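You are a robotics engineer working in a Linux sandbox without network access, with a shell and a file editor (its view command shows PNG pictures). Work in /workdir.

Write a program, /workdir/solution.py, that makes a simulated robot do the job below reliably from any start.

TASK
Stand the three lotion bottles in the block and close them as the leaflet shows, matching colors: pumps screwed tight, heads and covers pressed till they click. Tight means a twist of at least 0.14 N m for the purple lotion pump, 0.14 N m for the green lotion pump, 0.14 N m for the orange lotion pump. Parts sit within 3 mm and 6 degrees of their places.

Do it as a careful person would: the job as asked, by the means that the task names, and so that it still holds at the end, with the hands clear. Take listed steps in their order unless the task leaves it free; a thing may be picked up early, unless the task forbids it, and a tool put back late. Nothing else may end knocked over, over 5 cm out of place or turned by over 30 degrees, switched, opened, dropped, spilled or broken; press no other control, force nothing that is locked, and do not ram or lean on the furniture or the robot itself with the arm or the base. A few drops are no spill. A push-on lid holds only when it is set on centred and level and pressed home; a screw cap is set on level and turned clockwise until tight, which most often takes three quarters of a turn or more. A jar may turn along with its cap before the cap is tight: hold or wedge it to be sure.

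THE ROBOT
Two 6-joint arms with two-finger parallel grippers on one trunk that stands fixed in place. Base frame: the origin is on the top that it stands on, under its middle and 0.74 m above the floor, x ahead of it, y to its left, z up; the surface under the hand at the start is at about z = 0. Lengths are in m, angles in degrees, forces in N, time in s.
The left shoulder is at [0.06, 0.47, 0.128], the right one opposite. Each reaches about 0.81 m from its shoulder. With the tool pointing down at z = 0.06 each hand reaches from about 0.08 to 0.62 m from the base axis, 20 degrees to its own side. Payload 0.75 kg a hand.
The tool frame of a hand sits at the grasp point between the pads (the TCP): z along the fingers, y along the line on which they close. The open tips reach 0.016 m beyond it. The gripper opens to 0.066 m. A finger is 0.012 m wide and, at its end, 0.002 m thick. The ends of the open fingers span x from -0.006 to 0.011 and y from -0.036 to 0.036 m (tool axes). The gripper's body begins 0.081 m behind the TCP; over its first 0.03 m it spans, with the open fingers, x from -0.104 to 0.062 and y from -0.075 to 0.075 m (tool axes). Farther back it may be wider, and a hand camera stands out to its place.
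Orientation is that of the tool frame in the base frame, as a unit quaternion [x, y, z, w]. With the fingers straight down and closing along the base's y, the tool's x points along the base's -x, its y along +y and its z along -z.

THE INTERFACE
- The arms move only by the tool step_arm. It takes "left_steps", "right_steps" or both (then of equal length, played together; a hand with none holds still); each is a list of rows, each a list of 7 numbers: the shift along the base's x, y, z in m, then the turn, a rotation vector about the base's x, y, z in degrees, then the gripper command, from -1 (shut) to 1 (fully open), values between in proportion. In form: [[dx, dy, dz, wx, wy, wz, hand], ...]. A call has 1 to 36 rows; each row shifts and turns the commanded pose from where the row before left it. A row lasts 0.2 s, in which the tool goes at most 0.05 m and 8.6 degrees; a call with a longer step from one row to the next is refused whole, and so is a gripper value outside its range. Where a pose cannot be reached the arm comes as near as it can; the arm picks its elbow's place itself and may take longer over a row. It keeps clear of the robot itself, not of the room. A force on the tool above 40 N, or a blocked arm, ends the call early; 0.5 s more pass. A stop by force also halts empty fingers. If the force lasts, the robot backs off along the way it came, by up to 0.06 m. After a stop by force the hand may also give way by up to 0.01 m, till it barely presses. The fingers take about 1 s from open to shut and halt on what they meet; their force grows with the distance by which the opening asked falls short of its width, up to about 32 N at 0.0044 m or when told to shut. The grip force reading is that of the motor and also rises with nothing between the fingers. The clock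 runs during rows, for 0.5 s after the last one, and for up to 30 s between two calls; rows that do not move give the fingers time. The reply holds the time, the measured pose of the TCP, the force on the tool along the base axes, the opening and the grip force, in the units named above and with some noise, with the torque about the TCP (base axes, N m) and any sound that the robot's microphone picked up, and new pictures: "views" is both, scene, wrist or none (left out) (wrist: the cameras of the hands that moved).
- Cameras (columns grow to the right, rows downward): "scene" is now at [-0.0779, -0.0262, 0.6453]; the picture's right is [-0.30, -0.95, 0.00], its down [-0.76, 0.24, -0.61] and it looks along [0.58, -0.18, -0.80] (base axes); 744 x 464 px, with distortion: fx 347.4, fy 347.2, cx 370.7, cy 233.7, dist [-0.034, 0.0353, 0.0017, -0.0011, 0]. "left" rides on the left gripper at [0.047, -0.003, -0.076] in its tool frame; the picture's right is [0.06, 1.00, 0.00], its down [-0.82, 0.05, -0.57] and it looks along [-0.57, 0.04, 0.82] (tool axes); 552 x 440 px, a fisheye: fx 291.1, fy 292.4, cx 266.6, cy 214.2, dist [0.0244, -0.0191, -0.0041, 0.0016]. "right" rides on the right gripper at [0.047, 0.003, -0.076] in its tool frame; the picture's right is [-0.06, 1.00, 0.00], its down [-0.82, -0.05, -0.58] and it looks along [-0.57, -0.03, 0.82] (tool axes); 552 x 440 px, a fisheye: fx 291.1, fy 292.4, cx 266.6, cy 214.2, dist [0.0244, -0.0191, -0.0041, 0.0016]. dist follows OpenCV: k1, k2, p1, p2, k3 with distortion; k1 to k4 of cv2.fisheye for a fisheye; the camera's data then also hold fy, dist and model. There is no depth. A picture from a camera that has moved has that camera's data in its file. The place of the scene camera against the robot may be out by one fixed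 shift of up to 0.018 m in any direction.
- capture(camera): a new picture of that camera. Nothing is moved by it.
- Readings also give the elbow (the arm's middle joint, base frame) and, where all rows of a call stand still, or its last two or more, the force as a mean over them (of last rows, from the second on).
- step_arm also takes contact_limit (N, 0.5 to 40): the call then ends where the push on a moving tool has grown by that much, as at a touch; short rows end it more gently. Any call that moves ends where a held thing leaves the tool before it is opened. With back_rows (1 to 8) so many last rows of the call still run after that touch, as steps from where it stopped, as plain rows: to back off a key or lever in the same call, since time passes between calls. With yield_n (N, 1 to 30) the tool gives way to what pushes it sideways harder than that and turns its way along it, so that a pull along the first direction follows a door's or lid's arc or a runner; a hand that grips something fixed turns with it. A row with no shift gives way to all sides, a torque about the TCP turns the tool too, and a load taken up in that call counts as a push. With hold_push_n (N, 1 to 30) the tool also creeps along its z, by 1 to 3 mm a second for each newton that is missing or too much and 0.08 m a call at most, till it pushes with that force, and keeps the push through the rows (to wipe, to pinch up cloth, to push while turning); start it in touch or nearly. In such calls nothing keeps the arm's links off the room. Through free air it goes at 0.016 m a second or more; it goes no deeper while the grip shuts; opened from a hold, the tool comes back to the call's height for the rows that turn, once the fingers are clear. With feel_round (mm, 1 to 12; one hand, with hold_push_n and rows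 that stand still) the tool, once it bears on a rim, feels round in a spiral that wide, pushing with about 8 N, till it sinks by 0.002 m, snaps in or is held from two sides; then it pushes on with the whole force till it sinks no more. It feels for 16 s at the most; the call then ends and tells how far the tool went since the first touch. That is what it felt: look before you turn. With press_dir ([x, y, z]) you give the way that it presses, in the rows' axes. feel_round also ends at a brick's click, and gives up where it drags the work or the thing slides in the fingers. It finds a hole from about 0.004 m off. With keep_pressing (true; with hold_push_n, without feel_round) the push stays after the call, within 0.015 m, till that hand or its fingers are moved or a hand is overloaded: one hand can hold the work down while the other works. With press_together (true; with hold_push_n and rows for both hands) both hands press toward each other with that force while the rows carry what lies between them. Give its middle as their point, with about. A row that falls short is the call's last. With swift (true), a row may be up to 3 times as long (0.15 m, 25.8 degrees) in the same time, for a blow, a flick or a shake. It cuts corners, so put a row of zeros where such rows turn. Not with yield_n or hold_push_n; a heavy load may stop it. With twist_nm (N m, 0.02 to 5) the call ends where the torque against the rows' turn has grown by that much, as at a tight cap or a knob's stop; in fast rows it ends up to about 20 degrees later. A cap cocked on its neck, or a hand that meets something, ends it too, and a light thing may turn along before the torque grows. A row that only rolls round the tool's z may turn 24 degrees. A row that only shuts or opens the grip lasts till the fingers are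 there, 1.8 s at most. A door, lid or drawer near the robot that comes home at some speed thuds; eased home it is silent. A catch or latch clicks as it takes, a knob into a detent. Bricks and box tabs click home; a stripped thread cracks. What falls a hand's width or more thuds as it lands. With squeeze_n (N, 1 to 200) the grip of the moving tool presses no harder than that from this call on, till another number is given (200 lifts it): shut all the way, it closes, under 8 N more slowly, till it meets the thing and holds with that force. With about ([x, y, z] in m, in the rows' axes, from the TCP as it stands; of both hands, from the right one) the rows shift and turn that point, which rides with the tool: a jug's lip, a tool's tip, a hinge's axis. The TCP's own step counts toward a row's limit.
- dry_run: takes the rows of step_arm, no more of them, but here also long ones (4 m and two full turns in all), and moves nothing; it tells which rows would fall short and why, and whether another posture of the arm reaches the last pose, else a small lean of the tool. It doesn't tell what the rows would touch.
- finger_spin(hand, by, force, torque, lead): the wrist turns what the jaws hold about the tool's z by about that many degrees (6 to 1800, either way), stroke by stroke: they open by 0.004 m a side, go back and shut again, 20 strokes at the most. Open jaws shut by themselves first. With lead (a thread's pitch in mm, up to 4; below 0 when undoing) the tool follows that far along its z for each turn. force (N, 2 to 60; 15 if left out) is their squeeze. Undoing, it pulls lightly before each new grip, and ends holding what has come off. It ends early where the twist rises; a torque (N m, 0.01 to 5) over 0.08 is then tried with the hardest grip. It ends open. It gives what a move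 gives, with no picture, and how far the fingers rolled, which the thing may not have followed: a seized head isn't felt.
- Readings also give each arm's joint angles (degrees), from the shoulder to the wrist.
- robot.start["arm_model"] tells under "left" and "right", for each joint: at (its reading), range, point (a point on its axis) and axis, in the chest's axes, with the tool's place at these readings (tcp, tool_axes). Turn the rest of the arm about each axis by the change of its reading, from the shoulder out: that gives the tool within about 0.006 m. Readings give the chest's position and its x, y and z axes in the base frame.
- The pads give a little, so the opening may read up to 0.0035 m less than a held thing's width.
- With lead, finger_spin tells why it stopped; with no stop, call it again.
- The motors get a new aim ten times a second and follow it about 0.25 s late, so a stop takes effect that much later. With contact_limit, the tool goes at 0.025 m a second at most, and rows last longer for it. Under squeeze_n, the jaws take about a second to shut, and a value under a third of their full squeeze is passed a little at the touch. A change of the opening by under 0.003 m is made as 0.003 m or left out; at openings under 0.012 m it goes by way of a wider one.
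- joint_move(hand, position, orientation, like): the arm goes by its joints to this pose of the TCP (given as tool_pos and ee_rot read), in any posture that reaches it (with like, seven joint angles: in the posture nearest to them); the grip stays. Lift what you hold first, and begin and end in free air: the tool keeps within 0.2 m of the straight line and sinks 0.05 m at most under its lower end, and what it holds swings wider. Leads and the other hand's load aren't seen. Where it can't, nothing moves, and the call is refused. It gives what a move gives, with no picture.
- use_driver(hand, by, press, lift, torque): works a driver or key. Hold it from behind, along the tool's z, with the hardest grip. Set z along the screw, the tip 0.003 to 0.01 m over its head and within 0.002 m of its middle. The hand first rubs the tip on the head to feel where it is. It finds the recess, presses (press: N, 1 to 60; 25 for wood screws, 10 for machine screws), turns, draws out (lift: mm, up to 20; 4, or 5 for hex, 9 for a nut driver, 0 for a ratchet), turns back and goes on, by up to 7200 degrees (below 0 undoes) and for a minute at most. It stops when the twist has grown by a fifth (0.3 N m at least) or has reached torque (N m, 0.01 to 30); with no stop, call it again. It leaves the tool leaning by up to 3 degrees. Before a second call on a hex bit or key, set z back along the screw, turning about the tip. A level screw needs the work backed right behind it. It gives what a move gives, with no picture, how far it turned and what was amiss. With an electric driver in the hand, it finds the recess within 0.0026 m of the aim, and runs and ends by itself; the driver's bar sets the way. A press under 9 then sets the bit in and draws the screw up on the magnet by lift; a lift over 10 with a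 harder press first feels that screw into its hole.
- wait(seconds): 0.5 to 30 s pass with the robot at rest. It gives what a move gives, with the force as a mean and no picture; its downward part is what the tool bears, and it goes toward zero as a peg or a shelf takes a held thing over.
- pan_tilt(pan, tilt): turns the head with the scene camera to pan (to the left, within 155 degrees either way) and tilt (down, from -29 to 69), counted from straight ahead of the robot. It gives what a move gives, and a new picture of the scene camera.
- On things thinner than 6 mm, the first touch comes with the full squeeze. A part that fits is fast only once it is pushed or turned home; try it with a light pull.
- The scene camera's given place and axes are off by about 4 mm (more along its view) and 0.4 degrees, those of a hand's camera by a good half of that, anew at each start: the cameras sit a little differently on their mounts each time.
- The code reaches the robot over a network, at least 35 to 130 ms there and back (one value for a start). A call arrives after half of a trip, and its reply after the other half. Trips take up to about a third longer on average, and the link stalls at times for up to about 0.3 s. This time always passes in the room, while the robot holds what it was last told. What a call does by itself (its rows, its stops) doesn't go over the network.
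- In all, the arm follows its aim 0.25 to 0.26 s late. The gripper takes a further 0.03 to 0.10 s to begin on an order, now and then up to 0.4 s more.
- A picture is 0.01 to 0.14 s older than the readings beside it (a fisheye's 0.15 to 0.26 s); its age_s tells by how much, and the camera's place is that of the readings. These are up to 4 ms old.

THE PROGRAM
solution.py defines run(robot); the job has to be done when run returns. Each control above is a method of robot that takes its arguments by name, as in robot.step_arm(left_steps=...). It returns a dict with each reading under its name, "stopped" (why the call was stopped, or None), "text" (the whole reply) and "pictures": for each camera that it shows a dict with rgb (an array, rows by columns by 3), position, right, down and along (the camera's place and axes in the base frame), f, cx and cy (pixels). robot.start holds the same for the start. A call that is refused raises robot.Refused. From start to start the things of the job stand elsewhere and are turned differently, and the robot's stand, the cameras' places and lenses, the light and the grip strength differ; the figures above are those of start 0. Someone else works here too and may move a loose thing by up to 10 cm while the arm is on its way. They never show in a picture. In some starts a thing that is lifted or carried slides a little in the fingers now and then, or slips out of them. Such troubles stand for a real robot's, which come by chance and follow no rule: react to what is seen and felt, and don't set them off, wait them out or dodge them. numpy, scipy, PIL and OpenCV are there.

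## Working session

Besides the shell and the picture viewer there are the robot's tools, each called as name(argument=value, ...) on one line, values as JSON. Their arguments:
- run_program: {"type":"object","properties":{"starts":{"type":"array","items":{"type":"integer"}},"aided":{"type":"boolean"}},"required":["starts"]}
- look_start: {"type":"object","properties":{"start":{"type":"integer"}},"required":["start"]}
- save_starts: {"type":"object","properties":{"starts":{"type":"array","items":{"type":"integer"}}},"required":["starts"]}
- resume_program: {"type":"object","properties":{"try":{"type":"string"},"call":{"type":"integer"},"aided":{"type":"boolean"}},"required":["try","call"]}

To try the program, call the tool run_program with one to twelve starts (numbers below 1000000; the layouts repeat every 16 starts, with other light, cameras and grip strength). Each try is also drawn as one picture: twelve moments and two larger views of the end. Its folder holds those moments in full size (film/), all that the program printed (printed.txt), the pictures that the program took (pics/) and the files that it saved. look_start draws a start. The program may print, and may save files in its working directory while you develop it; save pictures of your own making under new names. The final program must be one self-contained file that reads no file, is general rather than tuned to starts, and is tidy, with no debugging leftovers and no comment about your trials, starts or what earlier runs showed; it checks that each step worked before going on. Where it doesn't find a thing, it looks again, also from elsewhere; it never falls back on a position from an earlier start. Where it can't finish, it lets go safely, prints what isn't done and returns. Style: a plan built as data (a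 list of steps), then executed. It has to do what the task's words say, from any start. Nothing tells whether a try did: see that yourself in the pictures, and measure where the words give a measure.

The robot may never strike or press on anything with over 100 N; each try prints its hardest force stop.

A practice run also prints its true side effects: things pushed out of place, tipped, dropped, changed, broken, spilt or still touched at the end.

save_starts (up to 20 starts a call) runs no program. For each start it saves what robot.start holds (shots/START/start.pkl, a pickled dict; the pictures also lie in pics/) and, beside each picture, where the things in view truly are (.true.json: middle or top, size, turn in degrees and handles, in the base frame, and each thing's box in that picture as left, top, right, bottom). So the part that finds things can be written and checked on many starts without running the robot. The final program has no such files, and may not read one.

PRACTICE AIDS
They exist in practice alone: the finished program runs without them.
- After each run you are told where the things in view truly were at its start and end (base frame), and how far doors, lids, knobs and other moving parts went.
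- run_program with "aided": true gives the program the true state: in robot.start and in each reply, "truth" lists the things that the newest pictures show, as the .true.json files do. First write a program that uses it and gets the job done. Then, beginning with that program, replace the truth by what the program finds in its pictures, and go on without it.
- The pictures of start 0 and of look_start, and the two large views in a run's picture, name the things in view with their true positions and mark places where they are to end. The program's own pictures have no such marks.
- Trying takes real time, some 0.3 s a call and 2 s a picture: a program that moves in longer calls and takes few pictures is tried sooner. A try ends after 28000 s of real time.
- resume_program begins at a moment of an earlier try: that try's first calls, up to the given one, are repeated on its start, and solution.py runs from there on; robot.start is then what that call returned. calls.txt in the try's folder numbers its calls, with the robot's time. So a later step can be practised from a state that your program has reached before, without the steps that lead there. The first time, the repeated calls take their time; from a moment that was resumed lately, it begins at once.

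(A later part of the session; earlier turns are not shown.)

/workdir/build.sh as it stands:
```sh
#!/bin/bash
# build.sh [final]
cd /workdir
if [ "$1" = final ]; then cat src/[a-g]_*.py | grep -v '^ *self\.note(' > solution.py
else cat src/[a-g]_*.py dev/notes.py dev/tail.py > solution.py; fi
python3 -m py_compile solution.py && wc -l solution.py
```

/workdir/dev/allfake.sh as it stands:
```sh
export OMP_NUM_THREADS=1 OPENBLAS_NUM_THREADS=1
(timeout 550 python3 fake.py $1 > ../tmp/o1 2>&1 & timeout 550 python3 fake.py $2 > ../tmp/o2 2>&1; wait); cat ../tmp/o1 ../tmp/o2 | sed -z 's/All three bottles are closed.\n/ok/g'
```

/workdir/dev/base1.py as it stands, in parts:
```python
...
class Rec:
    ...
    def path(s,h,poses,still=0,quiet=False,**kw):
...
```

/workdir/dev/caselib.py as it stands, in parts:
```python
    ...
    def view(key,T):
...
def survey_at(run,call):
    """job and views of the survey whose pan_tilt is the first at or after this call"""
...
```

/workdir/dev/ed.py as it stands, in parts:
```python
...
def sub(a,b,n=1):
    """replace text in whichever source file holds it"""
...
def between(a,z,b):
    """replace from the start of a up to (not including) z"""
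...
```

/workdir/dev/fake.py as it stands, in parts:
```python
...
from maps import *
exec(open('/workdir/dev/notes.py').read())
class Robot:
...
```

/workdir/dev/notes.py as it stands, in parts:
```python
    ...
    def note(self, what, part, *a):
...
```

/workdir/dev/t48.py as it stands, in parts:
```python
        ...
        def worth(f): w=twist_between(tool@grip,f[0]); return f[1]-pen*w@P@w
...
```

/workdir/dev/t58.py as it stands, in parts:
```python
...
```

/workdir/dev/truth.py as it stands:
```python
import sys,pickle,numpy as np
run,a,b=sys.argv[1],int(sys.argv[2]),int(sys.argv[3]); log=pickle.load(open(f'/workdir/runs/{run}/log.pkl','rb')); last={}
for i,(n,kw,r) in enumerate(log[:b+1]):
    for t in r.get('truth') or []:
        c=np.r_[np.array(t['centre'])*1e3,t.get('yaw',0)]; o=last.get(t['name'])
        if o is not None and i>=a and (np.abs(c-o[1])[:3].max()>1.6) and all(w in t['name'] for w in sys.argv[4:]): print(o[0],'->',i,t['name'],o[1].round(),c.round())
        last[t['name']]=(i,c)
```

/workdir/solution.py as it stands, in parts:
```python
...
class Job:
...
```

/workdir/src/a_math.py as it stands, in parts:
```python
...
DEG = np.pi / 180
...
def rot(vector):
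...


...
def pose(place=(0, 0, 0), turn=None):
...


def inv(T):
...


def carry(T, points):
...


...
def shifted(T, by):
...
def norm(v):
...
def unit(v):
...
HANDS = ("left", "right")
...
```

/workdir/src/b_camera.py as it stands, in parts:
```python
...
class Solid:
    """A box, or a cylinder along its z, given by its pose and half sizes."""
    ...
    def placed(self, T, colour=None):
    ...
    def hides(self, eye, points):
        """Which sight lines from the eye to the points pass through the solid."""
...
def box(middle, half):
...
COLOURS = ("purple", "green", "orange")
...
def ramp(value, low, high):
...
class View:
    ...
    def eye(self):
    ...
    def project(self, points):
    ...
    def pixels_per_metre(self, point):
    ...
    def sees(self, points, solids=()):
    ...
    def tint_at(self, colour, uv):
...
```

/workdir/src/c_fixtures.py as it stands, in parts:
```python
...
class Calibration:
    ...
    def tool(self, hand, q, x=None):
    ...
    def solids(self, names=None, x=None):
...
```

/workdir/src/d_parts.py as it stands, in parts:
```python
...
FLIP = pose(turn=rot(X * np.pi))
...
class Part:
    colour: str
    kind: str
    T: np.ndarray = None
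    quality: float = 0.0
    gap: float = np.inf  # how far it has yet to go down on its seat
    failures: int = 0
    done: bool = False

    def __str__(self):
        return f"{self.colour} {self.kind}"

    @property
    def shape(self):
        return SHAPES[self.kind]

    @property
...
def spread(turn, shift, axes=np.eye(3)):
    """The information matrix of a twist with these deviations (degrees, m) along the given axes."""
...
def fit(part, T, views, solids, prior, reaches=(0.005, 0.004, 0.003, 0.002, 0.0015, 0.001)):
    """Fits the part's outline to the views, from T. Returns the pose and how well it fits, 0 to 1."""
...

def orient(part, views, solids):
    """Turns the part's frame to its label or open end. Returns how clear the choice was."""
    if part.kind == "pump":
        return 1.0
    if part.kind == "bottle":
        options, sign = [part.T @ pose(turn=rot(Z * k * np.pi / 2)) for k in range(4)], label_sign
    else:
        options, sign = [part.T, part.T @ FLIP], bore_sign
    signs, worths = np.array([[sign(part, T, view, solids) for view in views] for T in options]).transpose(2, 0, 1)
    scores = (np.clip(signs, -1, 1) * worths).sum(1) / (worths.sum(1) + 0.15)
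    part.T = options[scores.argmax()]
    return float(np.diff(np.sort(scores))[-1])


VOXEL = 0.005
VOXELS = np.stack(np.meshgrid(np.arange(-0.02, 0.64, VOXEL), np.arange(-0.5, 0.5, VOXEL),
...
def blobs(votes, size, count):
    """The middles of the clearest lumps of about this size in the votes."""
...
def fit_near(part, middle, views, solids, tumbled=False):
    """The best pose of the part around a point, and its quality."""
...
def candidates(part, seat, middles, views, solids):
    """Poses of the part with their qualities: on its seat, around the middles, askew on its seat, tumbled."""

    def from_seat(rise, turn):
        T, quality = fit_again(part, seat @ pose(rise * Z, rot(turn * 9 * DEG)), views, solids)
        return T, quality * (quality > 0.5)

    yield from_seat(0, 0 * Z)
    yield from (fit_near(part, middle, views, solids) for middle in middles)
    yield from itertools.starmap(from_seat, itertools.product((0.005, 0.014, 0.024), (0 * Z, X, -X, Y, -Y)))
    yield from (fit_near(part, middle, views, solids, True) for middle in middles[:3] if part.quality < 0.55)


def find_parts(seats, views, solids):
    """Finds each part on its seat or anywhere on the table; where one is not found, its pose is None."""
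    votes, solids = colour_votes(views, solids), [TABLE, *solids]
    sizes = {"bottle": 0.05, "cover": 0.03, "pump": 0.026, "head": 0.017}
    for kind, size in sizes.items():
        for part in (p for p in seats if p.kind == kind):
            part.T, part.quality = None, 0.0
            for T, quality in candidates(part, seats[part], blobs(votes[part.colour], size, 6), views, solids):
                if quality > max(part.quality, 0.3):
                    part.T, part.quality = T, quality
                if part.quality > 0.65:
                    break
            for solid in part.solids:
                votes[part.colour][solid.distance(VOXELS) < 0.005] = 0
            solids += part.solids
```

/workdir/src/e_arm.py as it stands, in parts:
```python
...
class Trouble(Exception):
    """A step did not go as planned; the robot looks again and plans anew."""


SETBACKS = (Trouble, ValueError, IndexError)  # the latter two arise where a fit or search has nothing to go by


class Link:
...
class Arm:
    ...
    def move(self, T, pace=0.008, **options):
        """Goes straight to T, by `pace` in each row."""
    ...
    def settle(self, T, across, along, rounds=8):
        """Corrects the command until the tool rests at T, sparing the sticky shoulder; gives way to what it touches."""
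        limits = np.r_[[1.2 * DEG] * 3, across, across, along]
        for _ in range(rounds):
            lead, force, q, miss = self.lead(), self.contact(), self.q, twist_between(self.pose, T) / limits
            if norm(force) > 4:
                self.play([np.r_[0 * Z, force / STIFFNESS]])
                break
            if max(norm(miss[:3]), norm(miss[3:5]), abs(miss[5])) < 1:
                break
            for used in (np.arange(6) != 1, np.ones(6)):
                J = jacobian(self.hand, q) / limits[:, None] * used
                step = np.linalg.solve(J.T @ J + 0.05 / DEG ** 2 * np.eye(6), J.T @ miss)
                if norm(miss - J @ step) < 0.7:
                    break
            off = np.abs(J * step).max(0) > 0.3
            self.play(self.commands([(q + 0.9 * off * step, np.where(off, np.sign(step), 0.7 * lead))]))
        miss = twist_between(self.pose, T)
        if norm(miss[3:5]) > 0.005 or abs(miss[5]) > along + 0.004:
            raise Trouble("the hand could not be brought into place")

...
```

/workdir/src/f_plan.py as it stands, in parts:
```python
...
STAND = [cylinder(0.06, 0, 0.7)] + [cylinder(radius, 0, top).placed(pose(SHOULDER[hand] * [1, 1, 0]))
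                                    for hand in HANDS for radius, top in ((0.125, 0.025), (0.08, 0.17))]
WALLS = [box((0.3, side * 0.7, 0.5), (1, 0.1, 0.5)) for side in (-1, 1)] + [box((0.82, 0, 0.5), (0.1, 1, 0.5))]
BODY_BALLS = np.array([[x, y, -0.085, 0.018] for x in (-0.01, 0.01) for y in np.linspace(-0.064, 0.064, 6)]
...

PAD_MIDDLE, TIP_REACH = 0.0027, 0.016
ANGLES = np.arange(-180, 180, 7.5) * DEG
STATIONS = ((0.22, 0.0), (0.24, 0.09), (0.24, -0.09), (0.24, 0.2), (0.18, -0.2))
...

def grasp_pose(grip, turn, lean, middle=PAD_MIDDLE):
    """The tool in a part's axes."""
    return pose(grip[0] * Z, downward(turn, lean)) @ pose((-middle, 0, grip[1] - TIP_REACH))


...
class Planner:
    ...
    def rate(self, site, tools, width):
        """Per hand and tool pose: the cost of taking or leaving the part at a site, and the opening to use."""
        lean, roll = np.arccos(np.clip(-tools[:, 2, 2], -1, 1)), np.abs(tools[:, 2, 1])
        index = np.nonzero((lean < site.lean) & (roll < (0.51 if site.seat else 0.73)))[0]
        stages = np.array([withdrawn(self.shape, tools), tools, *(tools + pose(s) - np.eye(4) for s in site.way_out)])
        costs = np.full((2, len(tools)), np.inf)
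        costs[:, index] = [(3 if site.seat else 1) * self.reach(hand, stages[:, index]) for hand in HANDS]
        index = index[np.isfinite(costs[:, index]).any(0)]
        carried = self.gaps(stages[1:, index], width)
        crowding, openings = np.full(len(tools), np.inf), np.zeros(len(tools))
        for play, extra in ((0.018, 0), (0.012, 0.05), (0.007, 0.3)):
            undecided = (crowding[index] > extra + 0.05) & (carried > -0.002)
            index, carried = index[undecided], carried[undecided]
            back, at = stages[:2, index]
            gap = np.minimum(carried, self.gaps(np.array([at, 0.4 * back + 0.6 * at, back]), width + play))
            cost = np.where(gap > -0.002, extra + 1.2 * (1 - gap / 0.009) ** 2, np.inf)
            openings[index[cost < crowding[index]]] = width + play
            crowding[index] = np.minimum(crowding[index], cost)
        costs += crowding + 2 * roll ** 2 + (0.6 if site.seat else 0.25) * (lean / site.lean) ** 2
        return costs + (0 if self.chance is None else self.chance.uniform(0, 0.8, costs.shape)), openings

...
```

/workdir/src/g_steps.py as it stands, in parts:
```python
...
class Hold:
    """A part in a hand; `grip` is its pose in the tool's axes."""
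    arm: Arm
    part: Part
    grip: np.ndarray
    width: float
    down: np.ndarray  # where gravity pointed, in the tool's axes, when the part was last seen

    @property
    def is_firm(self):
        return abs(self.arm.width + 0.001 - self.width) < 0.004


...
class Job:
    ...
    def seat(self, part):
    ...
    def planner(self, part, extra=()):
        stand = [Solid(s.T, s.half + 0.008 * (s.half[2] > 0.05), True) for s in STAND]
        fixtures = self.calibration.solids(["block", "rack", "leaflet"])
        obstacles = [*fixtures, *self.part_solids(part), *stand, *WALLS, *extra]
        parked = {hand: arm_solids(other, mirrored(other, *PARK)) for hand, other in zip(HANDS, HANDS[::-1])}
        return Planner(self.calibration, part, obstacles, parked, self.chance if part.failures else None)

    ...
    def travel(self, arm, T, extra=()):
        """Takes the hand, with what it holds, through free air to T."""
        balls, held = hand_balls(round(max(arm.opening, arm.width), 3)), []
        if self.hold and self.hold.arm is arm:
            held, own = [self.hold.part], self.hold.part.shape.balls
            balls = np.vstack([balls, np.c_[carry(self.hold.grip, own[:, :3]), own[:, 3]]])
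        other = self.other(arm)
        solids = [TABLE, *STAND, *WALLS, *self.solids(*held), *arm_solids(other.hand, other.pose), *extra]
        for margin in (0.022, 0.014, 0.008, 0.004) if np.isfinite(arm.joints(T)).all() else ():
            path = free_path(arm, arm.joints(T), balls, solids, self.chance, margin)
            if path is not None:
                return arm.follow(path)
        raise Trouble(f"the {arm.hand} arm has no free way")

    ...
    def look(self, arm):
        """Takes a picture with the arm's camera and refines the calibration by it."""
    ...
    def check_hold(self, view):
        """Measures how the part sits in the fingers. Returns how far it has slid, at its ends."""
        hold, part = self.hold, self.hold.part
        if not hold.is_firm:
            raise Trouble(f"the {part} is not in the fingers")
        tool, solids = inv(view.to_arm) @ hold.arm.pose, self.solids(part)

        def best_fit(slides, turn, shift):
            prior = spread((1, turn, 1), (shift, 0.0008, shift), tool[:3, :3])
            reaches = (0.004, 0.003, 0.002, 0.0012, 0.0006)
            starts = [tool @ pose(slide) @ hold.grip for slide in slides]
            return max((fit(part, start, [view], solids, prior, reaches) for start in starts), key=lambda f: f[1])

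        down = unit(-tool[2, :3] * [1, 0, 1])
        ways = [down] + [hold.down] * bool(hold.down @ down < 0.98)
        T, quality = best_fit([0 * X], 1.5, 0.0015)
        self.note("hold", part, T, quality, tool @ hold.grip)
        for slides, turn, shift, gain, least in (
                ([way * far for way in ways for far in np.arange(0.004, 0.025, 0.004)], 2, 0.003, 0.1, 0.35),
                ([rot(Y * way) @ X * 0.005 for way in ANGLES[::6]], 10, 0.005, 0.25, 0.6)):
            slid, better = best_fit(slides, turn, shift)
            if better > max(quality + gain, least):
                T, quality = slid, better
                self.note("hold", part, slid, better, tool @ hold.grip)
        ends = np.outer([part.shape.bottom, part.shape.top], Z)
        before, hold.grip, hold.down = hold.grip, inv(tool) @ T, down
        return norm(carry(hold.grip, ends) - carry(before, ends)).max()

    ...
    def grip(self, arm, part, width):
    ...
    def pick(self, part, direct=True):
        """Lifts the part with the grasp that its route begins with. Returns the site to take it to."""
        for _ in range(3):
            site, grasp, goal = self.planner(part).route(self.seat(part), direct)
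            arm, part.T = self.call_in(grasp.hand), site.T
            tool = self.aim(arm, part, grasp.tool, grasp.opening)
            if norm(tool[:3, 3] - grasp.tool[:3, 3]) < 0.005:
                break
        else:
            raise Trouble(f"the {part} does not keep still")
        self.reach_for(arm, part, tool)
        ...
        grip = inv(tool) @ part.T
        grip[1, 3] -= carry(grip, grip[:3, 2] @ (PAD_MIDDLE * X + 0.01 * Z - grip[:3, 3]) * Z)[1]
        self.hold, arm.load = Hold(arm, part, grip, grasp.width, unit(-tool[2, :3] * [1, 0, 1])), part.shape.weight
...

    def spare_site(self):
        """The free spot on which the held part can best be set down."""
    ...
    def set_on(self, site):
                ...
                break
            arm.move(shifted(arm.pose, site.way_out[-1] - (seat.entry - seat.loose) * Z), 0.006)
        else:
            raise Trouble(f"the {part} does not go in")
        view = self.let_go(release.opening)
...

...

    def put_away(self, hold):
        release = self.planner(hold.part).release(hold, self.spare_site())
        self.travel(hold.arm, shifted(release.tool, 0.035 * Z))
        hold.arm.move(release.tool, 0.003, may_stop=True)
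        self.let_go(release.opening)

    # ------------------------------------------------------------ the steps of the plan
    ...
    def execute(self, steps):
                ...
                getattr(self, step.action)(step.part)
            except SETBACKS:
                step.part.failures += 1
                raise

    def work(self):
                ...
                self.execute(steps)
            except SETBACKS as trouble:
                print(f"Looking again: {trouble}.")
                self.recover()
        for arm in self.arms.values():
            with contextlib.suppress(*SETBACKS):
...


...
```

View /workdir/tmp/m1.png

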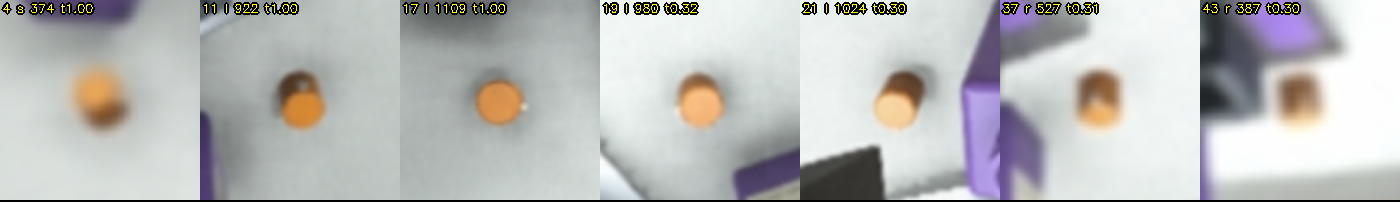

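```bash
cd /workdir && cp -r src tmp/src_028 && cat > tmp/e1.py <<'EOF'
import sys; sys.path.insert(0,'/workdir/dev')
from ed import *
# 1 keep-out
sub("""        stand = [Solid(s.T, s.half + 0.008 * (s.half[2] > 0.05), True) for s in STAND]
""","""        stand = [Solid(s.T, s.half + GUARD * (s.half[2] > 0.05), True) for s in STAND]
""")
sub("""WALLS = [box(""","""GUARD = 0.022  # how far the robot itself keeps a hand from mast and shoulders
WALLS = [box(""")
# 2 shunned poses
sub('''    """A step did not go as planned; the robot looks again and plans anew."""
''','''    """A step did not go as planned; the robot looks again and plans anew."""

    def __init__(self, text, *blocked):
        super().__init__(text)
        self.blocked = blocked  # pairs of a hand and a pose that it could not get to
''')
sub("""            raise Trouble("the hand could not be brought into place")""","""            raise Trouble(f"the {self.hand} hand could not be brought into place", (self.hand, T))""")
sub("""        raise Trouble(f"the {arm.hand} arm has no free way")""","""        raise Trouble(f"the {arm.hand} arm has no free way", (arm.hand, T))""")
sub("""    failures: int = 0
""","""    failures: int = 0
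    blocked: tuple = ()  # hands and poses that have failed with it
""")
sub("""            except SETBACKS:
                step.part.failures += 1
""","""            except SETBACKS as trouble:
                step.part.failures += 1
                step.part.blocked += getattr(trouble, "blocked", ())
""")
sub("""        return costs + (0 if self.chance""","""        for hand, T in self.part.blocked:
            alike = ramp(tools[:, :3, 2] @ T[:3, 2], np.cos(35 * DEG), 1) * (norm(tools[:, :3, 3] - T[:3, 3]) < 0.1)
            costs[HANDS.index(hand)] += 1.2 * alike
        return costs + (0 if self.chance""")
# 3 in-hand check
between("        def best_fit(slides, turn, shift):","        ends = np.outer(","""        def best_fit(moves, turn, shift):
            prior = spread((1, turn, 1), (shift, 0.0008, shift), tool[:3, :3])
            reaches = (0.004, 0.003, 0.002, 0.0012, 0.0006)
            starts = [tool @ move @ hold.grip for move in moves]
            return max((fit(part, start, [view], solids, prior, reaches) for start in starts), key=lambda f: f[1])

        down = unit(-tool[2, :3] * [1, 0, 1])
        ways = [down] + [hold.down] * bool(hold.down @ down < 0.98)
        slides = [pose(way * far) for way in ways for far in np.arange(0.004, 0.025, 0.004)]
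        pivots = [pose(PAD - down * rise, rot(Y * turn)) @ pose(-PAD) for turn in ANGLES[19:30] for rise in (0, 0.004)]
        T, quality = best_fit([np.eye(4)], 1.5, 0.0015)
        self.note("hold", part, T, quality, tool @ hold.grip)
        for moves, turn in ((slides, 0.5), (pivots, 5)):
            if moves is slides or hold.pushed or quality < 0.2:
                moved, better = best_fit(moves, turn, 0.003)
                if better > max(quality + 0.1, 0.35):
                    T, quality = moved, better
                    self.note("hold", part, moved, better, tool @ hold.grip)
""")
sub("""        before, hold.grip, hold.down = hold.grip, inv(tool) @ T, down
""","""        before, hold.grip, hold.down, hold.pushed = hold.grip, inv(tool) @ T, down, False
""")
sub("""    down: np.ndarray  # where gravity pointed, in the tool's axes, when the part was last seen
""","""    down: np.ndarray  # where gravity pointed, in the tool's axes, when the part was last seen
    pushed: bool = False  # whether it has been pushed against something since, and so may have turned
""")
sub("""PAD_MIDDLE, TIP_REACH = 0.0027, 0.016
""","""PAD, TIP_REACH = np.array([0.0027, 0, 0.01]), 0.016  # in tool axes: the middle between the pads, the tips' end
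""")
sub("middle=PAD_MIDDLE","middle=PAD[0]")
sub("(PAD_MIDDLE * X + 0.01 * Z - grip[:3, 3])","(PAD - grip[:3, 3])")
sub("""            arm.move(shifted(arm.pose, site.way_out[-1] - (seat.entry - seat.loose) * Z), 0.006)
        else:
            raise""","""            self.hold.pushed = True
            arm.move(shifted(arm.pose, site.way_out[-1] - (seat.entry - seat.loose) * Z), 0.006)
        else:
            raise""")
sub("""    def put_away(self, hold):
        release = self.planner(hold.part).release(hold, self.spare_site())
        self.travel(hold.arm, shifted(release.tool, 0.035 * Z))
""","""    def put_away(self, hold):
        hold.pushed = True
        self.check_hold(self.look(hold.arm))
        release = self.planner(hold.part).release(hold, self.spare_site())
        self.travel(hold.arm, shifted(release.tool, 0.035 * Z))
""")
# 4 neck
between("def orient(part, views, solids):","VOXEL = 0.005",'''def neck_sign(part, T, view, solids):
    """Above 0 if the bottle's colour shows, clear of its body, where T has the neck; and the view's worth."""
    points = carry(T, [rot(Z * k * np.pi / 4) @ [0.007, 0, 0.045] for k in range(8)])
    clear = view.sees(points, solids) & ~part.shape.solids[0].placed(T).hides(view.eye, 2 * points - view.eye)
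    if not clear.any():
        return 0.0, 0.0
    tint = view.tint_at(part.colour, view.project(points[clear])).mean()
    return 4 * (tint - 0.25), clear.mean() * view.pixels_per_metre(T[:3, 3]) / 1000


def orient(part, views, solids):
    """Turns the part's frame to its neck and label, or to its open end. Returns how clear the last choice was."""
    ends, faces = [np.eye(4), FLIP], [pose(turn=rot(Z * k * np.pi / 2)) for k in range(4)]
    choices = {"bottle": [(ends, neck_sign), (faces, label_sign)], "pump": []}.get(part.kind, [(ends, bore_sign)])
    clarity = 1.0
    for turns, sign in choices:
        found = np.array([[sign(part, part.T @ turn, view, solids) for view in views] for turn in turns])
        signs, worths = found.transpose(2, 0, 1)
        scores = (np.clip(signs, -1, 1) * worths).sum(1) / (worths.sum(1) + 0.15)
        part.T, clarity = part.T @ turns[scores.argmax()], float(np.diff(np.sort(scores))[-1])
    return clarity


''')
# 5 more candidates
sub("""    yield from (fit_near(part, middle, views, solids) for middle in middles)
""","""    yield from (fit_near(part, middle, views, solids) for middle in middles[:6])
""")
sub("""    yield from (fit_near(part, middle, views, solids, True) for""","""    yield from (fit_near(part, middle, views, solids) for middle in middles[6:] if part.quality < 0.55)
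    yield from (fit_near(part, middle, views, solids, True) for""")
sub("blobs(votes[part.colour], size, 6)","blobs(votes[part.colour], size, 16)")
EOF
python3 tmp/e1.py && ./build.sh final && python3 dev/lint.py; ./build.sh; grep -n PAD_MIDDLE dev/*.py | head -3; cd dev; cat > t76.py <<'EOF'
"""neck scores on logged first surveys"""
from caselib import *
for run in sys.argv[1:]:
    j,views,truth=survey_at(run,0); o=[]
    for c in COLOURS:
        p=j.parts[c,'bottle']; S=j.solids(p)
        f=np.array([[neck_sign(p,p.T@t,v,S) for v in views] for t in (np.eye(4),FLIP)]); s,w=f.transpose(2,0,1)
        o.append('%s z%.1f %s w%s'%(c,p.T[2,2],((np.clip(s,-1,1)*w).sum(1)/(w.sum(1)+.15)).round(2),w.sum(1).round(1)))
    print(run,*o,sep=' | ',flush=True)
EOF
export OMP_NUM_THREADS=1 OPENBLAS_NUM_THREADS=1; (python3 t76.py 027_start51 027_start56 027_start48 027_start61 > ../tmp/o1 2>&1 & python3 t76.py 029_start111 029_start101 025_start35 027_start57 > ../tmp/o2 2>&1; wait); cat ../tmp/o1 ../tmp/o2
```

```text
2110 solution.py
unused local search_fixture score
unused local label_sign part
blank runs 0
2209 solution.py
dev/t48.py:4:pads=pose((PAD_MIDDLE,0,.01))
027_start51 | purple z1.0 [0.92 0.  ] w[1.6 0. ] | green z-0.0 [ 0.97 -0.74] w[4.4 1.7] | orange z1.0 [0.88 0.  ] w[1.1 0. ]
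027_start56 | purple z1.0 [0.95 0.  ] w[2.6 0. ] | green z-0.0 [ 0.93 -0.91] w[7.9 5.6] | orange z1.0 [0.95 0.  ] w[2.7 0. ]
027_start48 | purple z1.0 [0.88 0.  ] w[1.1 0. ] | green z1.0 [0.88 0.  ] w[1.1 0. ] | orange z1.0 [0.9 0. ] w[1.3 0. ]
027_start61 | purple z1.0 [0.85 0.  ] w[0.9 0. ] | green z1.0 [0.9 0. ] w[1.3 0. ] | orange z1.0 [0.9 0. ] w[1.3 0. ]
029_start111 | purple z1.0 [0.85 0.  ] w[0.8 0. ] | green z1.0 [0.85 0.  ] w[0.8 0. ] | orange z1.0 [0.87 0.  ] w[1. 0.]
029_start101 | purple z1.0 [0.96 0.  ] w[3.7 0. ] | green z1.0 [0.88 0.  ] w[1.2 0. ] | orange z1.0 [0.93 0.  ] w[2. 0.]
025_start35 | purple z1.0 [0.91 0.  ] w[1.5 0. ] | green z-0.0 [ 0.97 -0.71] w[4.3 1.7] | orange z1.0 [0.9 0. ] w[1.4 0. ]
027_start57 | purple z1.0 [0.9 0. ] w[1.4 0. ] | green z1.0 [0.92 0.  ] w[1.8 0. ] | orange z1.0 [0.88 0.  ] w[1.1 0. ]
```

```bash
cd /workdir && cat > tmp/e1.py <<'EOF'
import sys; sys.path.insert(0,'/workdir/dev')
from ed import *
sub("""        hold.pushed = True
        self.check_hold(self.look(hold.arm))""","""        self.check_hold(self.look(hold.arm))""")
EOF
python3 tmp/e1.py; ./build.sh; cd dev; python3 t58.py 029_start98 416 green head; bash allfake.sh "0 1 2 3 4 5 6 7" "8 9 10 11 12 13 14 15"
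```

```text
2208 solution.py
(416, 'place', 'green head') [152.37 301.96   8.89] [-1.   -0.05  0.03] {'block': array([352.2,  90.6]), 'board': array([332.2,  91. ]), 'rack': array([ 341.4, -109.3]), 'leaflet': array([525.,  95.])}
own gap [30.]
[ 0.  0. 35.] 23 ('left', np.float64(0.017), np.float64(0.035), np.float64(0.03), array([-0.28, -0.01, -0.96]), array([-0.05,  1.  , -0.  ]))
left 0.03224580066698719 False
0 ok   cpu 21 t 784 calls 327 legs 14 [] max cost 0.62
1 ok   cpu 22 t 778 calls 329 legs 14 [] max cost 0.79
2 ok   cpu 21 t 813 calls 343 legs 15 [' set_aside green pump'] max cost 0.41
3 ok   cpu 35 t 810 calls 342 legs 15 [] max cost 1.2
4 ok   cpu 27 t 817 calls 347 legs 16 [] max cost 1.12
5 ok   cpu 20 t 766 calls 323 legs 14 [] max cost 0.43
6 ok   cpu 34 t 851 calls 362 legs 17 [' set_aside green pump'] max cost 1.67
7 ok   cpu 24 t 731 calls 310 legs 13 [] max cost 0.76
8 ok   cpu 35 t 920 calls 383 legs 18 [' set_aside green pump'] max cost 2.16
9 ok   cpu 18 t 840 calls 359 legs 14 [' set_aside green pump'] max cost 0.62
10 ok   cpu 20 t 771 calls 325 legs 14 [] max cost 0.49
11 ok   cpu 17 t 832 calls 358 legs 14 [' set_aside green pump'] max cost 0.61
12 ok   cpu 31 t 836 calls 343 legs 15 [] max cost 0.86
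13 ok   cpu 9 t 733 calls 303 legs 12 [] max cost 0.22
14 ok   cpu 19 t 805 calls 339 legs 15 [] max cost 0.45
15 ok   cpu 34 t 777 calls 328 legs 14 [] max cost 0.41
```

```bash
cd /workdir && cat > dev/misaim.py <<'EOF'


# ---- dev only: the first insertion of each part is mis-aimed
_lower, _missed = Job.lower, set()
def _bad_lower(self, arm, tool, above):
    if self.hold and _sys._getframe(1).f_code.co_name == "set_on" and self.hold.part not in _missed:
        _missed.add(self.hold.part)
        way = unit(tool[:3, 0] * [1, 1, 0]) * (1 if len(_missed) % 2 else -1)
        far = {"bottle": 0.007, "pump": 0.005, "head": 0.006, "cover": 0.007}[self.hold.part.kind]
        tool = shifted(tool, way * far)
    _lower(self, arm, tool, above)
Job.lower = _bad_lower
EOF
./build.sh && cat dev/misaim.py >> solution.py
```

```text
2208 solution.py
```

run_program(starts=[117,114,125,112], aided=true)

```text
start 117: the program ran to its end; ended at 2495 s after 913 calls; force stops 0; side effects: none; picture: runs/031_start117/film.png
truly, at the start (base frame, m): capping block middle [0.346, 0.09, 0.027], turned -90.0 degrees; purple lotion bottle middle [0.441, 0.15, 0.053], turned -173.0 degrees; green lotion bottle middle [0.251, 0.305, 0.053], turned -90.0 degrees; orange lotion bottle middle [0.45, 0.302, 0.053], turned 127.0 degrees; purple lotion pump middle [0.225, -0.274, 0.015], turned -97.0 degrees; purple pump head middle [0.22, 0.141, 0.019], turned -21.0 degrees; purple pump cover middle [0.451, -0.271, 0.015], turned -176.0 degrees; green lotion pump middle [0.443, 0.207, 0.025], turned -146.0 degrees; green pump head middle [0.186, 0.276, 0.019], turned -33.0 degrees; green pump cover middle [0.371, -0.181, 0.027], turned -59.0 degrees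; orange lotion pump middle [0.43, 0.028, 0.025], turned -136.0 degrees; orange pump head middle [0.253, 0.026, 0.019], turned 141.0 degrees; orange pump cover middle [0.179, -0.142, 0.028], turned 145.0 degrees; pump rack middle [0.336, -0.11, 0.043], turned -90.0 degrees; white prep board middle [0.326, 0.09, 0.005], turned -90.0 degrees; capping leaflet middle [0.599, 0.112, 0.133], turned -91.0 degrees
truly, at the end (base frame, m): capping block middle [0.344, 0.088, 0.027], turned -91.0 degrees; purple lotion bottle middle [0.355, 0.173, 0.063], turned -91.0 degrees; green lotion bottle middle [0.352, 0.089, 0.063], turned -92.0 degrees; orange lotion bottle middle [0.35, 0.003, 0.063], turned -91.0 degrees; purple lotion pump middle [0.355, 0.173, 0.081], turned 113.0 degrees; purple pump cover middle [0.355, 0.173, 0.127], turned 172.0 degrees; green lotion pump middle [0.352, 0.089, 0.081], turned 43.0 degrees; green pump cover middle [0.352, 0.089, 0.127], turned -70.0 degrees; orange lotion pump middle [0.35, 0.003, 0.081], turned -4.0 degrees; orange pump cover middle [0.35, 0.003, 0.127], turned 46.0 degrees; guest towel middle [0.295, -0.401, 0.019], its own corners [[0.239, -0.289, 0.003], [0.224, -0.432, 0.018], [0.186, -0.512, 0.007], [0.311, -0.304, 0.043]], 34% lying open; pump rack middle [0.336, -0.111, 0.043], turned -90.0 degrees; white prep board middle [0.326, 0.089, 0.005], turned -90.0 degrees
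Looking again: the orange pump is not where it should be.
Looking again: the right hand could not be brought into place.
Looking again: the left hand could not be brought into place.
All three bottles are closed.
cpu 150 calls 914

start 114: the program ran to its end; ended at 5632 s after 1882 calls; force stops 2, the hardest at 46 N; side effects: none; picture: runs/031_start114/film.png
truly, at the start (base frame, m): capping block middle [0.346, 0.09, 0.027], turned -90.0 degrees; purple lotion bottle middle [0.437, 0.162, 0.053], turned 11.0 degrees; green lotion bottle middle [0.237, 0.251, 0.053], turned 85.0 degrees; orange lotion bottle middle [0.455, 0.08, 0.053], turned -86.0 degrees; purple lotion pump middle [0.171, -0.166, 0.016], turned -177.0 degrees; purple pump head middle [0.175, -0.002, 0.019], turned -76.0 degrees; purple pump cover middle [0.39, -0.225, 0.027], turned 161.0 degrees; green lotion pump middle [0.412, -0.085, 0.028], turned 172.0 degrees; green pump head middle [0.145, 0.3, 0.009], turned -87.0 degrees; green pump cover middle [0.303, -0.234, 0.028], turned 138.0 degrees; orange lotion pump middle [0.336, -0.11, 0.066], turned -90.0 degrees; orange pump head middle [0.169, -0.045, 0.019], turned -135.0 degrees; orange pump cover middle [0.163, -0.301, 0.018], turned -83.0 degrees; pump rack middle [0.336, -0.11, 0.043], turned -90.0 degrees; white prep board middle [0.326, 0.09, 0.005], turned -90.0 degrees; guest towel middle [0.296, -0.403, 0.019], its own corners [[0.24, -0.294, 0.003], [0.224, -0.432, 0.019], [0.186, -0.512, 0.007], [0.314, -0.306, 0.05]], 33% lying open
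truly, at the end (base frame, m): capping block middle [0.248, 0.127, 0.027], turned -33.0 degrees; purple lotion bottle middle [0.181, 0.179, 0.063], turned -32.0 degrees; green lotion bottle middle [0.252, 0.133, 0.063], turned -32.0 degrees; orange lotion bottle middle [0.21, -0.046, 0.031], turned -90.0 degrees; purple lotion pump middle [0.181, 0.179, 0.081], turned 64.0 degrees; purple pump head middle [0.181, 0.179, 0.13], turned 12.0 degrees; purple pump cover middle [0.39, -0.226, 0.028], turned 161.0 degrees; green lotion pump middle [0.252, 0.133, 0.081], turned 73.0 degrees; green pump head middle [0.253, 0.133, 0.129], turned 118.0 degrees; green pump cover middle [0.07, -0.028, 0.016], turned -148.0 degrees; orange lotion pump middle [0.192, -0.046, 0.031], turned 90.0 degrees; orange pump head middle [0.143, -0.046, 0.031], turned -90.0 degrees; orange pump cover middle [0.163, -0.301, 0.018], turned -83.0 degrees; guest towel middle [0.296, -0.403, 0.019], its own corners [[0.24, -0.294, 0.003], [0.224, -0.432, 0.019], [0.186, -0.512, 0.007], [0.314, -0.306, 0.05]], 33% lying open; pump rack middle [0.336, -0.111, 0.043], turned -90.0 degrees; white prep board middle [0.326, 0.089, 0.005], turned -90.0 degrees
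Looking again: the orange bottle sits badly in the fingers.
Looking again: the fingers did not close on the orange pump as they should.
Looking again: the right hand could not be brought into place.
Looking again: the left camera's pictures do not agree.
Looking again: the left camera's pictures do not agree.
Looking again: the left camera's pictures do not agree.
Looking again: the left camera's pictures do not agree.
Looking again: the purple bottle was not found.
Looking again: the left camera's pictures do not agree.
Looking again: the left camera's pictures do not agree.
Looking again: the green bottle was not found.
Looking again: the purple bottle was not found.
Looking again: no hand can take the orange bottle.
Looking again: no hand can take the orange bottle.
Looking again: no hand can take the orange bottle.
Looking again: no hand can take the orange bottle.
Looking again: no hand can take the orange bottle.
Looking again: step_arm was refused: 32 is not a number from 1 to 30.
Looking again: step_arm was refused: 32 is not a number from 1 to 30.
Looking again: step_arm was refused: 32 is not a number from 1 to 30.
Looking again: step_arm was refused: 32 is not a number from 1 to 30.
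Looking again: step_arm was refused: 32 is not a number from 1 to 30.
Looking again: step_arm was refused: 32 is not a number from 1 to 30.
Looking again: step_arm was refused: 32 is not a number from 1 to 30.
Not done: orange bottle, orange pump, purple head, green head, orange head, purple cover, green cover, orange cover.
cpu 1264 calls 1883

start 125: the program ran to its end; ended at 5516 s after 1842 calls; force stops 0; side effects: none; picture: runs/031_start125/film.png
truly, at the start (base frame, m): capping block middle [0.316, 0.075, 0.027], turned -89.0 degrees; purple lotion bottle middle [0.433, 0.201, 0.053], turned 82.0 degrees; green lotion bottle middle [0.226, 0.248, 0.053], turned 79.0 degrees; orange lotion bottle middle [0.337, 0.264, 0.053], turned -160.0 degrees; purple lotion pump middle [0.168, -0.184, 0.025], turned -129.0 degrees; purple pump head middle [0.23, 0.074, 0.019], turned 78.0 degrees; purple pump cover middle [0.448, -0.219, 0.027], turned 76.0 degrees; green lotion pump middle [0.407, 0.057, 0.025], turned -169.0 degrees; green pump head middle [0.179, 0.324, 0.019], turned -148.0 degrees; green pump cover middle [0.311, -0.227, 0.028], turned -104.0 degrees; orange lotion pump middle [0.336, -0.11, 0.066], turned -90.0 degrees; orange pump head middle [0.195, -0.017, 0.019], turned 73.0 degrees; orange pump cover middle [0.176, -0.294, 0.018], turned 4.0 degrees; pump rack middle [0.336, -0.11, 0.043], turned -90.0 degrees; white prep board middle [0.326, 0.09, 0.005], turned -90.0 degrees; capping leaflet middle [0.593, 0.09, 0.133], turned -90.0 degrees
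truly, at the end (base frame, m): capping block middle [0.317, 0.075, 0.027], turned -89.0 degrees; purple lotion bottle middle [0.325, 0.159, 0.063], turned -89.0 degrees; green lotion bottle middle [0.325, 0.075, 0.063], turned -89.0 degrees; orange lotion bottle middle [0.327, -0.01, 0.063], turned -89.0 degrees; purple lotion pump middle [0.325, 0.159, 0.081], turned 80.0 degrees; purple pump cover middle [0.325, 0.159, 0.127], turned -73.0 degrees; green lotion pump middle [0.325, 0.075, 0.081], turned 28.0 degrees; green pump head middle [0.328, 0.072, 0.132], turned -56.0 degrees; green pump cover middle [0.312, -0.227, 0.028], turned -105.0 degrees; orange lotion pump middle [0.327, -0.01, 0.081], turned -80.0 degrees; orange pump cover middle [0.327, -0.01, 0.127], turned -1.0 degrees; guest towel middle [0.296, -0.403, 0.019], its own corners [[0.24, -0.294, 0.003], [0.224, -0.432, 0.019], [0.186, -0.512, 0.007], [0.311, -0.306, 0.042]], 33% lying open; pump rack middle [0.337, -0.11, 0.043], turned -90.0 degrees; white prep board middle [0.327, 0.09, 0.005], turned -90.0 degrees
Looking again: the right hand could not be brought into place.
Looking again: the purple head is not where it should be.
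Looking again: the orange head is not where it should be.
Looking again: step_arm was refused: 32 is not a number from 1 to 30.
Looking again: the purple head is not where it should be.
Looking again: the right hand could not be brought into place.
Looking again: the orange bottle was not found.
Looking again: the orange pump was not found.
Looking again: the left hand could not be brought into place.
Looking again: the green pump was not found.
Looking again: the green pump was not found.
Looking again: step_arm was refused: 32 is not a number from 1 to 30.
Looking again: the left hand could not be brought into place.
Looking again: the green pump was not found.
Looking again: the green pump was not found.
Looking again: the green pump does not sit right.
Looking again: the green pump was not found.
Looking again: the right hand could not be brought into place.
Not done: green pump, green head, green cover.
cpu 786 calls 1843

start 112: the program ran to its end; ended at 3487 s after 1281 calls; force stops 0; side effects: none; picture: runs/031_start112/film.png
truly, at the start (base frame, m): capping block middle [0.346, -0.01, 0.027], turned -90.0 degrees; purple lotion bottle middle [0.354, 0.173, 0.053], turned 0.0 degrees; green lotion bottle middle [0.25, 0.14, 0.053], turned 152.0 degrees; orange lotion bottle middle [0.455, 0.184, 0.053], turned 101.0 degrees; purple lotion pump middle [0.166, -0.206, 0.025], turned -126.0 degrees; purple pump head middle [0.206, -0.121, 0.019], turned 6.0 degrees; purple pump cover middle [0.508, -0.35, 0.015], turned -123.0 degrees; green lotion pump middle [0.429, -0.111, 0.025], turned -112.0 degrees; green pump head middle [0.187, 0.158, 0.019], turned 15.0 degrees; green pump cover middle [0.34, -0.339, 0.028],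 turned -132.0 degrees; orange lotion pump middle [0.336, -0.21, 0.066], turned -90.0 degrees; orange pump head middle [0.26, -0.088, 0.019], turned 154.0 degrees; orange pump cover middle [0.076, -0.173, 0.018], turned -45.0 degrees; white prep board middle [0.326, -0.01, 0.005], turned -90.0 degrees; pump rack middle [0.336, -0.21, 0.043], turned -90.0 degrees; capping leaflet middle [0.599, -0.013, 0.133], turned -89.0 degrees
truly, at the end (base frame, m): capping block middle [0.347, -0.01, 0.027], turned -90.0 degrees; purple lotion bottle middle [0.355, 0.076, 0.063], turned -90.0 degrees; green lotion bottle middle [0.354, -0.009, 0.063], turned -90.0 degrees; orange lotion bottle middle [0.355, -0.094, 0.063], turned -90.0 degrees; purple lotion pump middle [0.355, 0.076, 0.081], turned -4.0 degrees; purple pump head middle [0.352, 0.081, 0.131], turned 17.0 degrees; purple pump cover middle [0.508, -0.35, 0.015], turned -123.0 degrees; green lotion pump middle [0.354, -0.009, 0.081], turned -35.0 degrees; green pump head middle [0.36, -0.05, 0.029], turned -102.0 degrees; green pump cover middle [0.34, -0.339, 0.028], turned -132.0 degrees; orange lotion pump middle [0.355, -0.094, 0.081], turned 91.0 degrees; orange pump cover middle [0.355, -0.094, 0.127], turned -99.0 degrees; guest towel middle [0.296, -0.503, 0.019], its own corners [[0.24, -0.394, 0.003], [0.224, -0.532, 0.019], [0.186, -0.612, 0.007], [0.314, -0.406, 0.05]], 33% lying open; pump rack middle [0.336, -0.21, 0.043], turned -90.0 degrees
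Looking again: the green pump sits badly in the fingers.
Looking again: the green pump sits badly in the fingers.
Looking again: the purple head is not where it should be.
Looking again: the green head is not where it should be.
Looking again: no hand can take the purple head.
Looking again: no hand can take the green head.
Looking again: no hand can take the purple head.
Looking again: no hand can take the green head.
Looking again: no hand can take the purple head.
Looking again: no hand can take the green head.
Looking again: no hand can take the purple head.
Looking again: no hand can take the green head.
Looking again: no hand can take the purple head.
Looking again: no hand can take the green head.
Not done: purple head, green head, purple cover, green cover.
cpu 222 calls 1282
```

```bash
cd /workdir && cp tmp/final_028.py solution.py
grep "trouble in exec\|=====" runs/031_start114/dbg.txt | cut -c1-120 | head -30; python3 dev/truth.py 031_start114 0 900 block; python3 dev/truth.py 031_start114 0 900 orange bottle | tail -12
```

```text
73 t296 ===== place purple bottle
107 t398 ===== place green bottle
139 t486 ===== place orange bottle
163    trouble in execute : the orange bottle sits badly in the fingers
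217 t694 ===== place orange bottle
238 t749 ===== place purple pump
268 t824 ===== screw purple pump
309 t930 ===== place orange pump
316    trouble in execute : the fingers did not close on the orange pump as they should
365 t1085 ===== place green pump
427 t1269 ===== screw green pump
471 t1382 ===== place orange pump
504 t1493 ===== screw orange pump
544 t1593 ===== place purple head
585 t1684 ===== press purple head
585 t1684 ===== place orange head
617 t1759 ===== press orange head
617 t1759 ===== place green head
671 t1887 ===== press green head
671 t1887 ===== place green cover
689    trouble in execute : the right hand could not be brought into place
865    trouble in execute : the purple bottle was not found
957    trouble in execute : the green bottle was not found
1035    trouble in execute : the purple bottle was not found
1132 t3493 ===== place green bottle
1178 t3628 ===== place orange bottle
1178    trouble in execute : no hand can take the orange bottle
1237 t3823 ===== place purple bottle
1300 t4018 ===== place orange bottle
1300    trouble in execute : no hand can take the orange bottle
690 -> 691 capping block [347.  90.  27. -90.] [295.  90.  62. -90.]
691 -> 692 capping block [295.  90.  62. -90.] [330.  85.  52. -86.]
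843 -> 844 capping block [329.  85.  51. -86.] [327.  86.  50. -87.]
845 -> 846 capping block [326.  86.  50. -87.] [314.  82.  50. -92.]
846 -> 847 capping block [314.  82.  50. -92.] [310.  80.  50. -91.]
847 -> 848 capping block [310.  80.  50. -91.] [308.  79.  50. -90.]
848 -> 849 capping block [308.  79.  50. -90.] [300.  81.  50. -87.]
860 -> 861 capping block [300.  81.  50. -87.] [307.  81.  51. -84.]
865 -> 866 capping block [306.  80.  51. -84.] [299.  78.  50. -85.]
233 -> 234 orange lotion bottle [356.   5.  91. -90.] [355.   6.  63. -90.]
484 -> 485 orange lotion bottle [355.   6.  63. -90.] [354.   4.  63. -90.]
499 -> 500 orange lotion bottle [355.   4.  63. -90.] [354.   6.  63. -90.]
530 -> 531 orange lotion bottle [354.   5.  63. -89.] [354.   5.  65. -89.]
531 -> 532 orange lotion bottle [354.   5.  65. -89.] [354.   5.  63. -89.]
614 -> 615 orange lotion bottle [355.   3.  63. -90.] [355.   5.  63. -90.]
690 -> 691 orange lotion bottle [355.   5.  63. -90.] [261.   5.  78. -90.]
691 -> 692 orange lotion bottle [261.   5.  78. -90.] [279.   0.  31. -93.]
845 -> 846 orange lotion bottle [279.   1.  31. -92.] [261.  -1.  31. -92.]
846 -> 847 orange lotion bottle [261.  -1.  31. -92.] [259.  -3.  31. -93.]
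848 -> 849 orange lotion bottle [258.  -4.  31. -92.] [254.  -5.  31. -90.]
865 -> 866 orange lotion bottle [255.  -5.  31. -90.] [254.  -7.  31. -92.]
```

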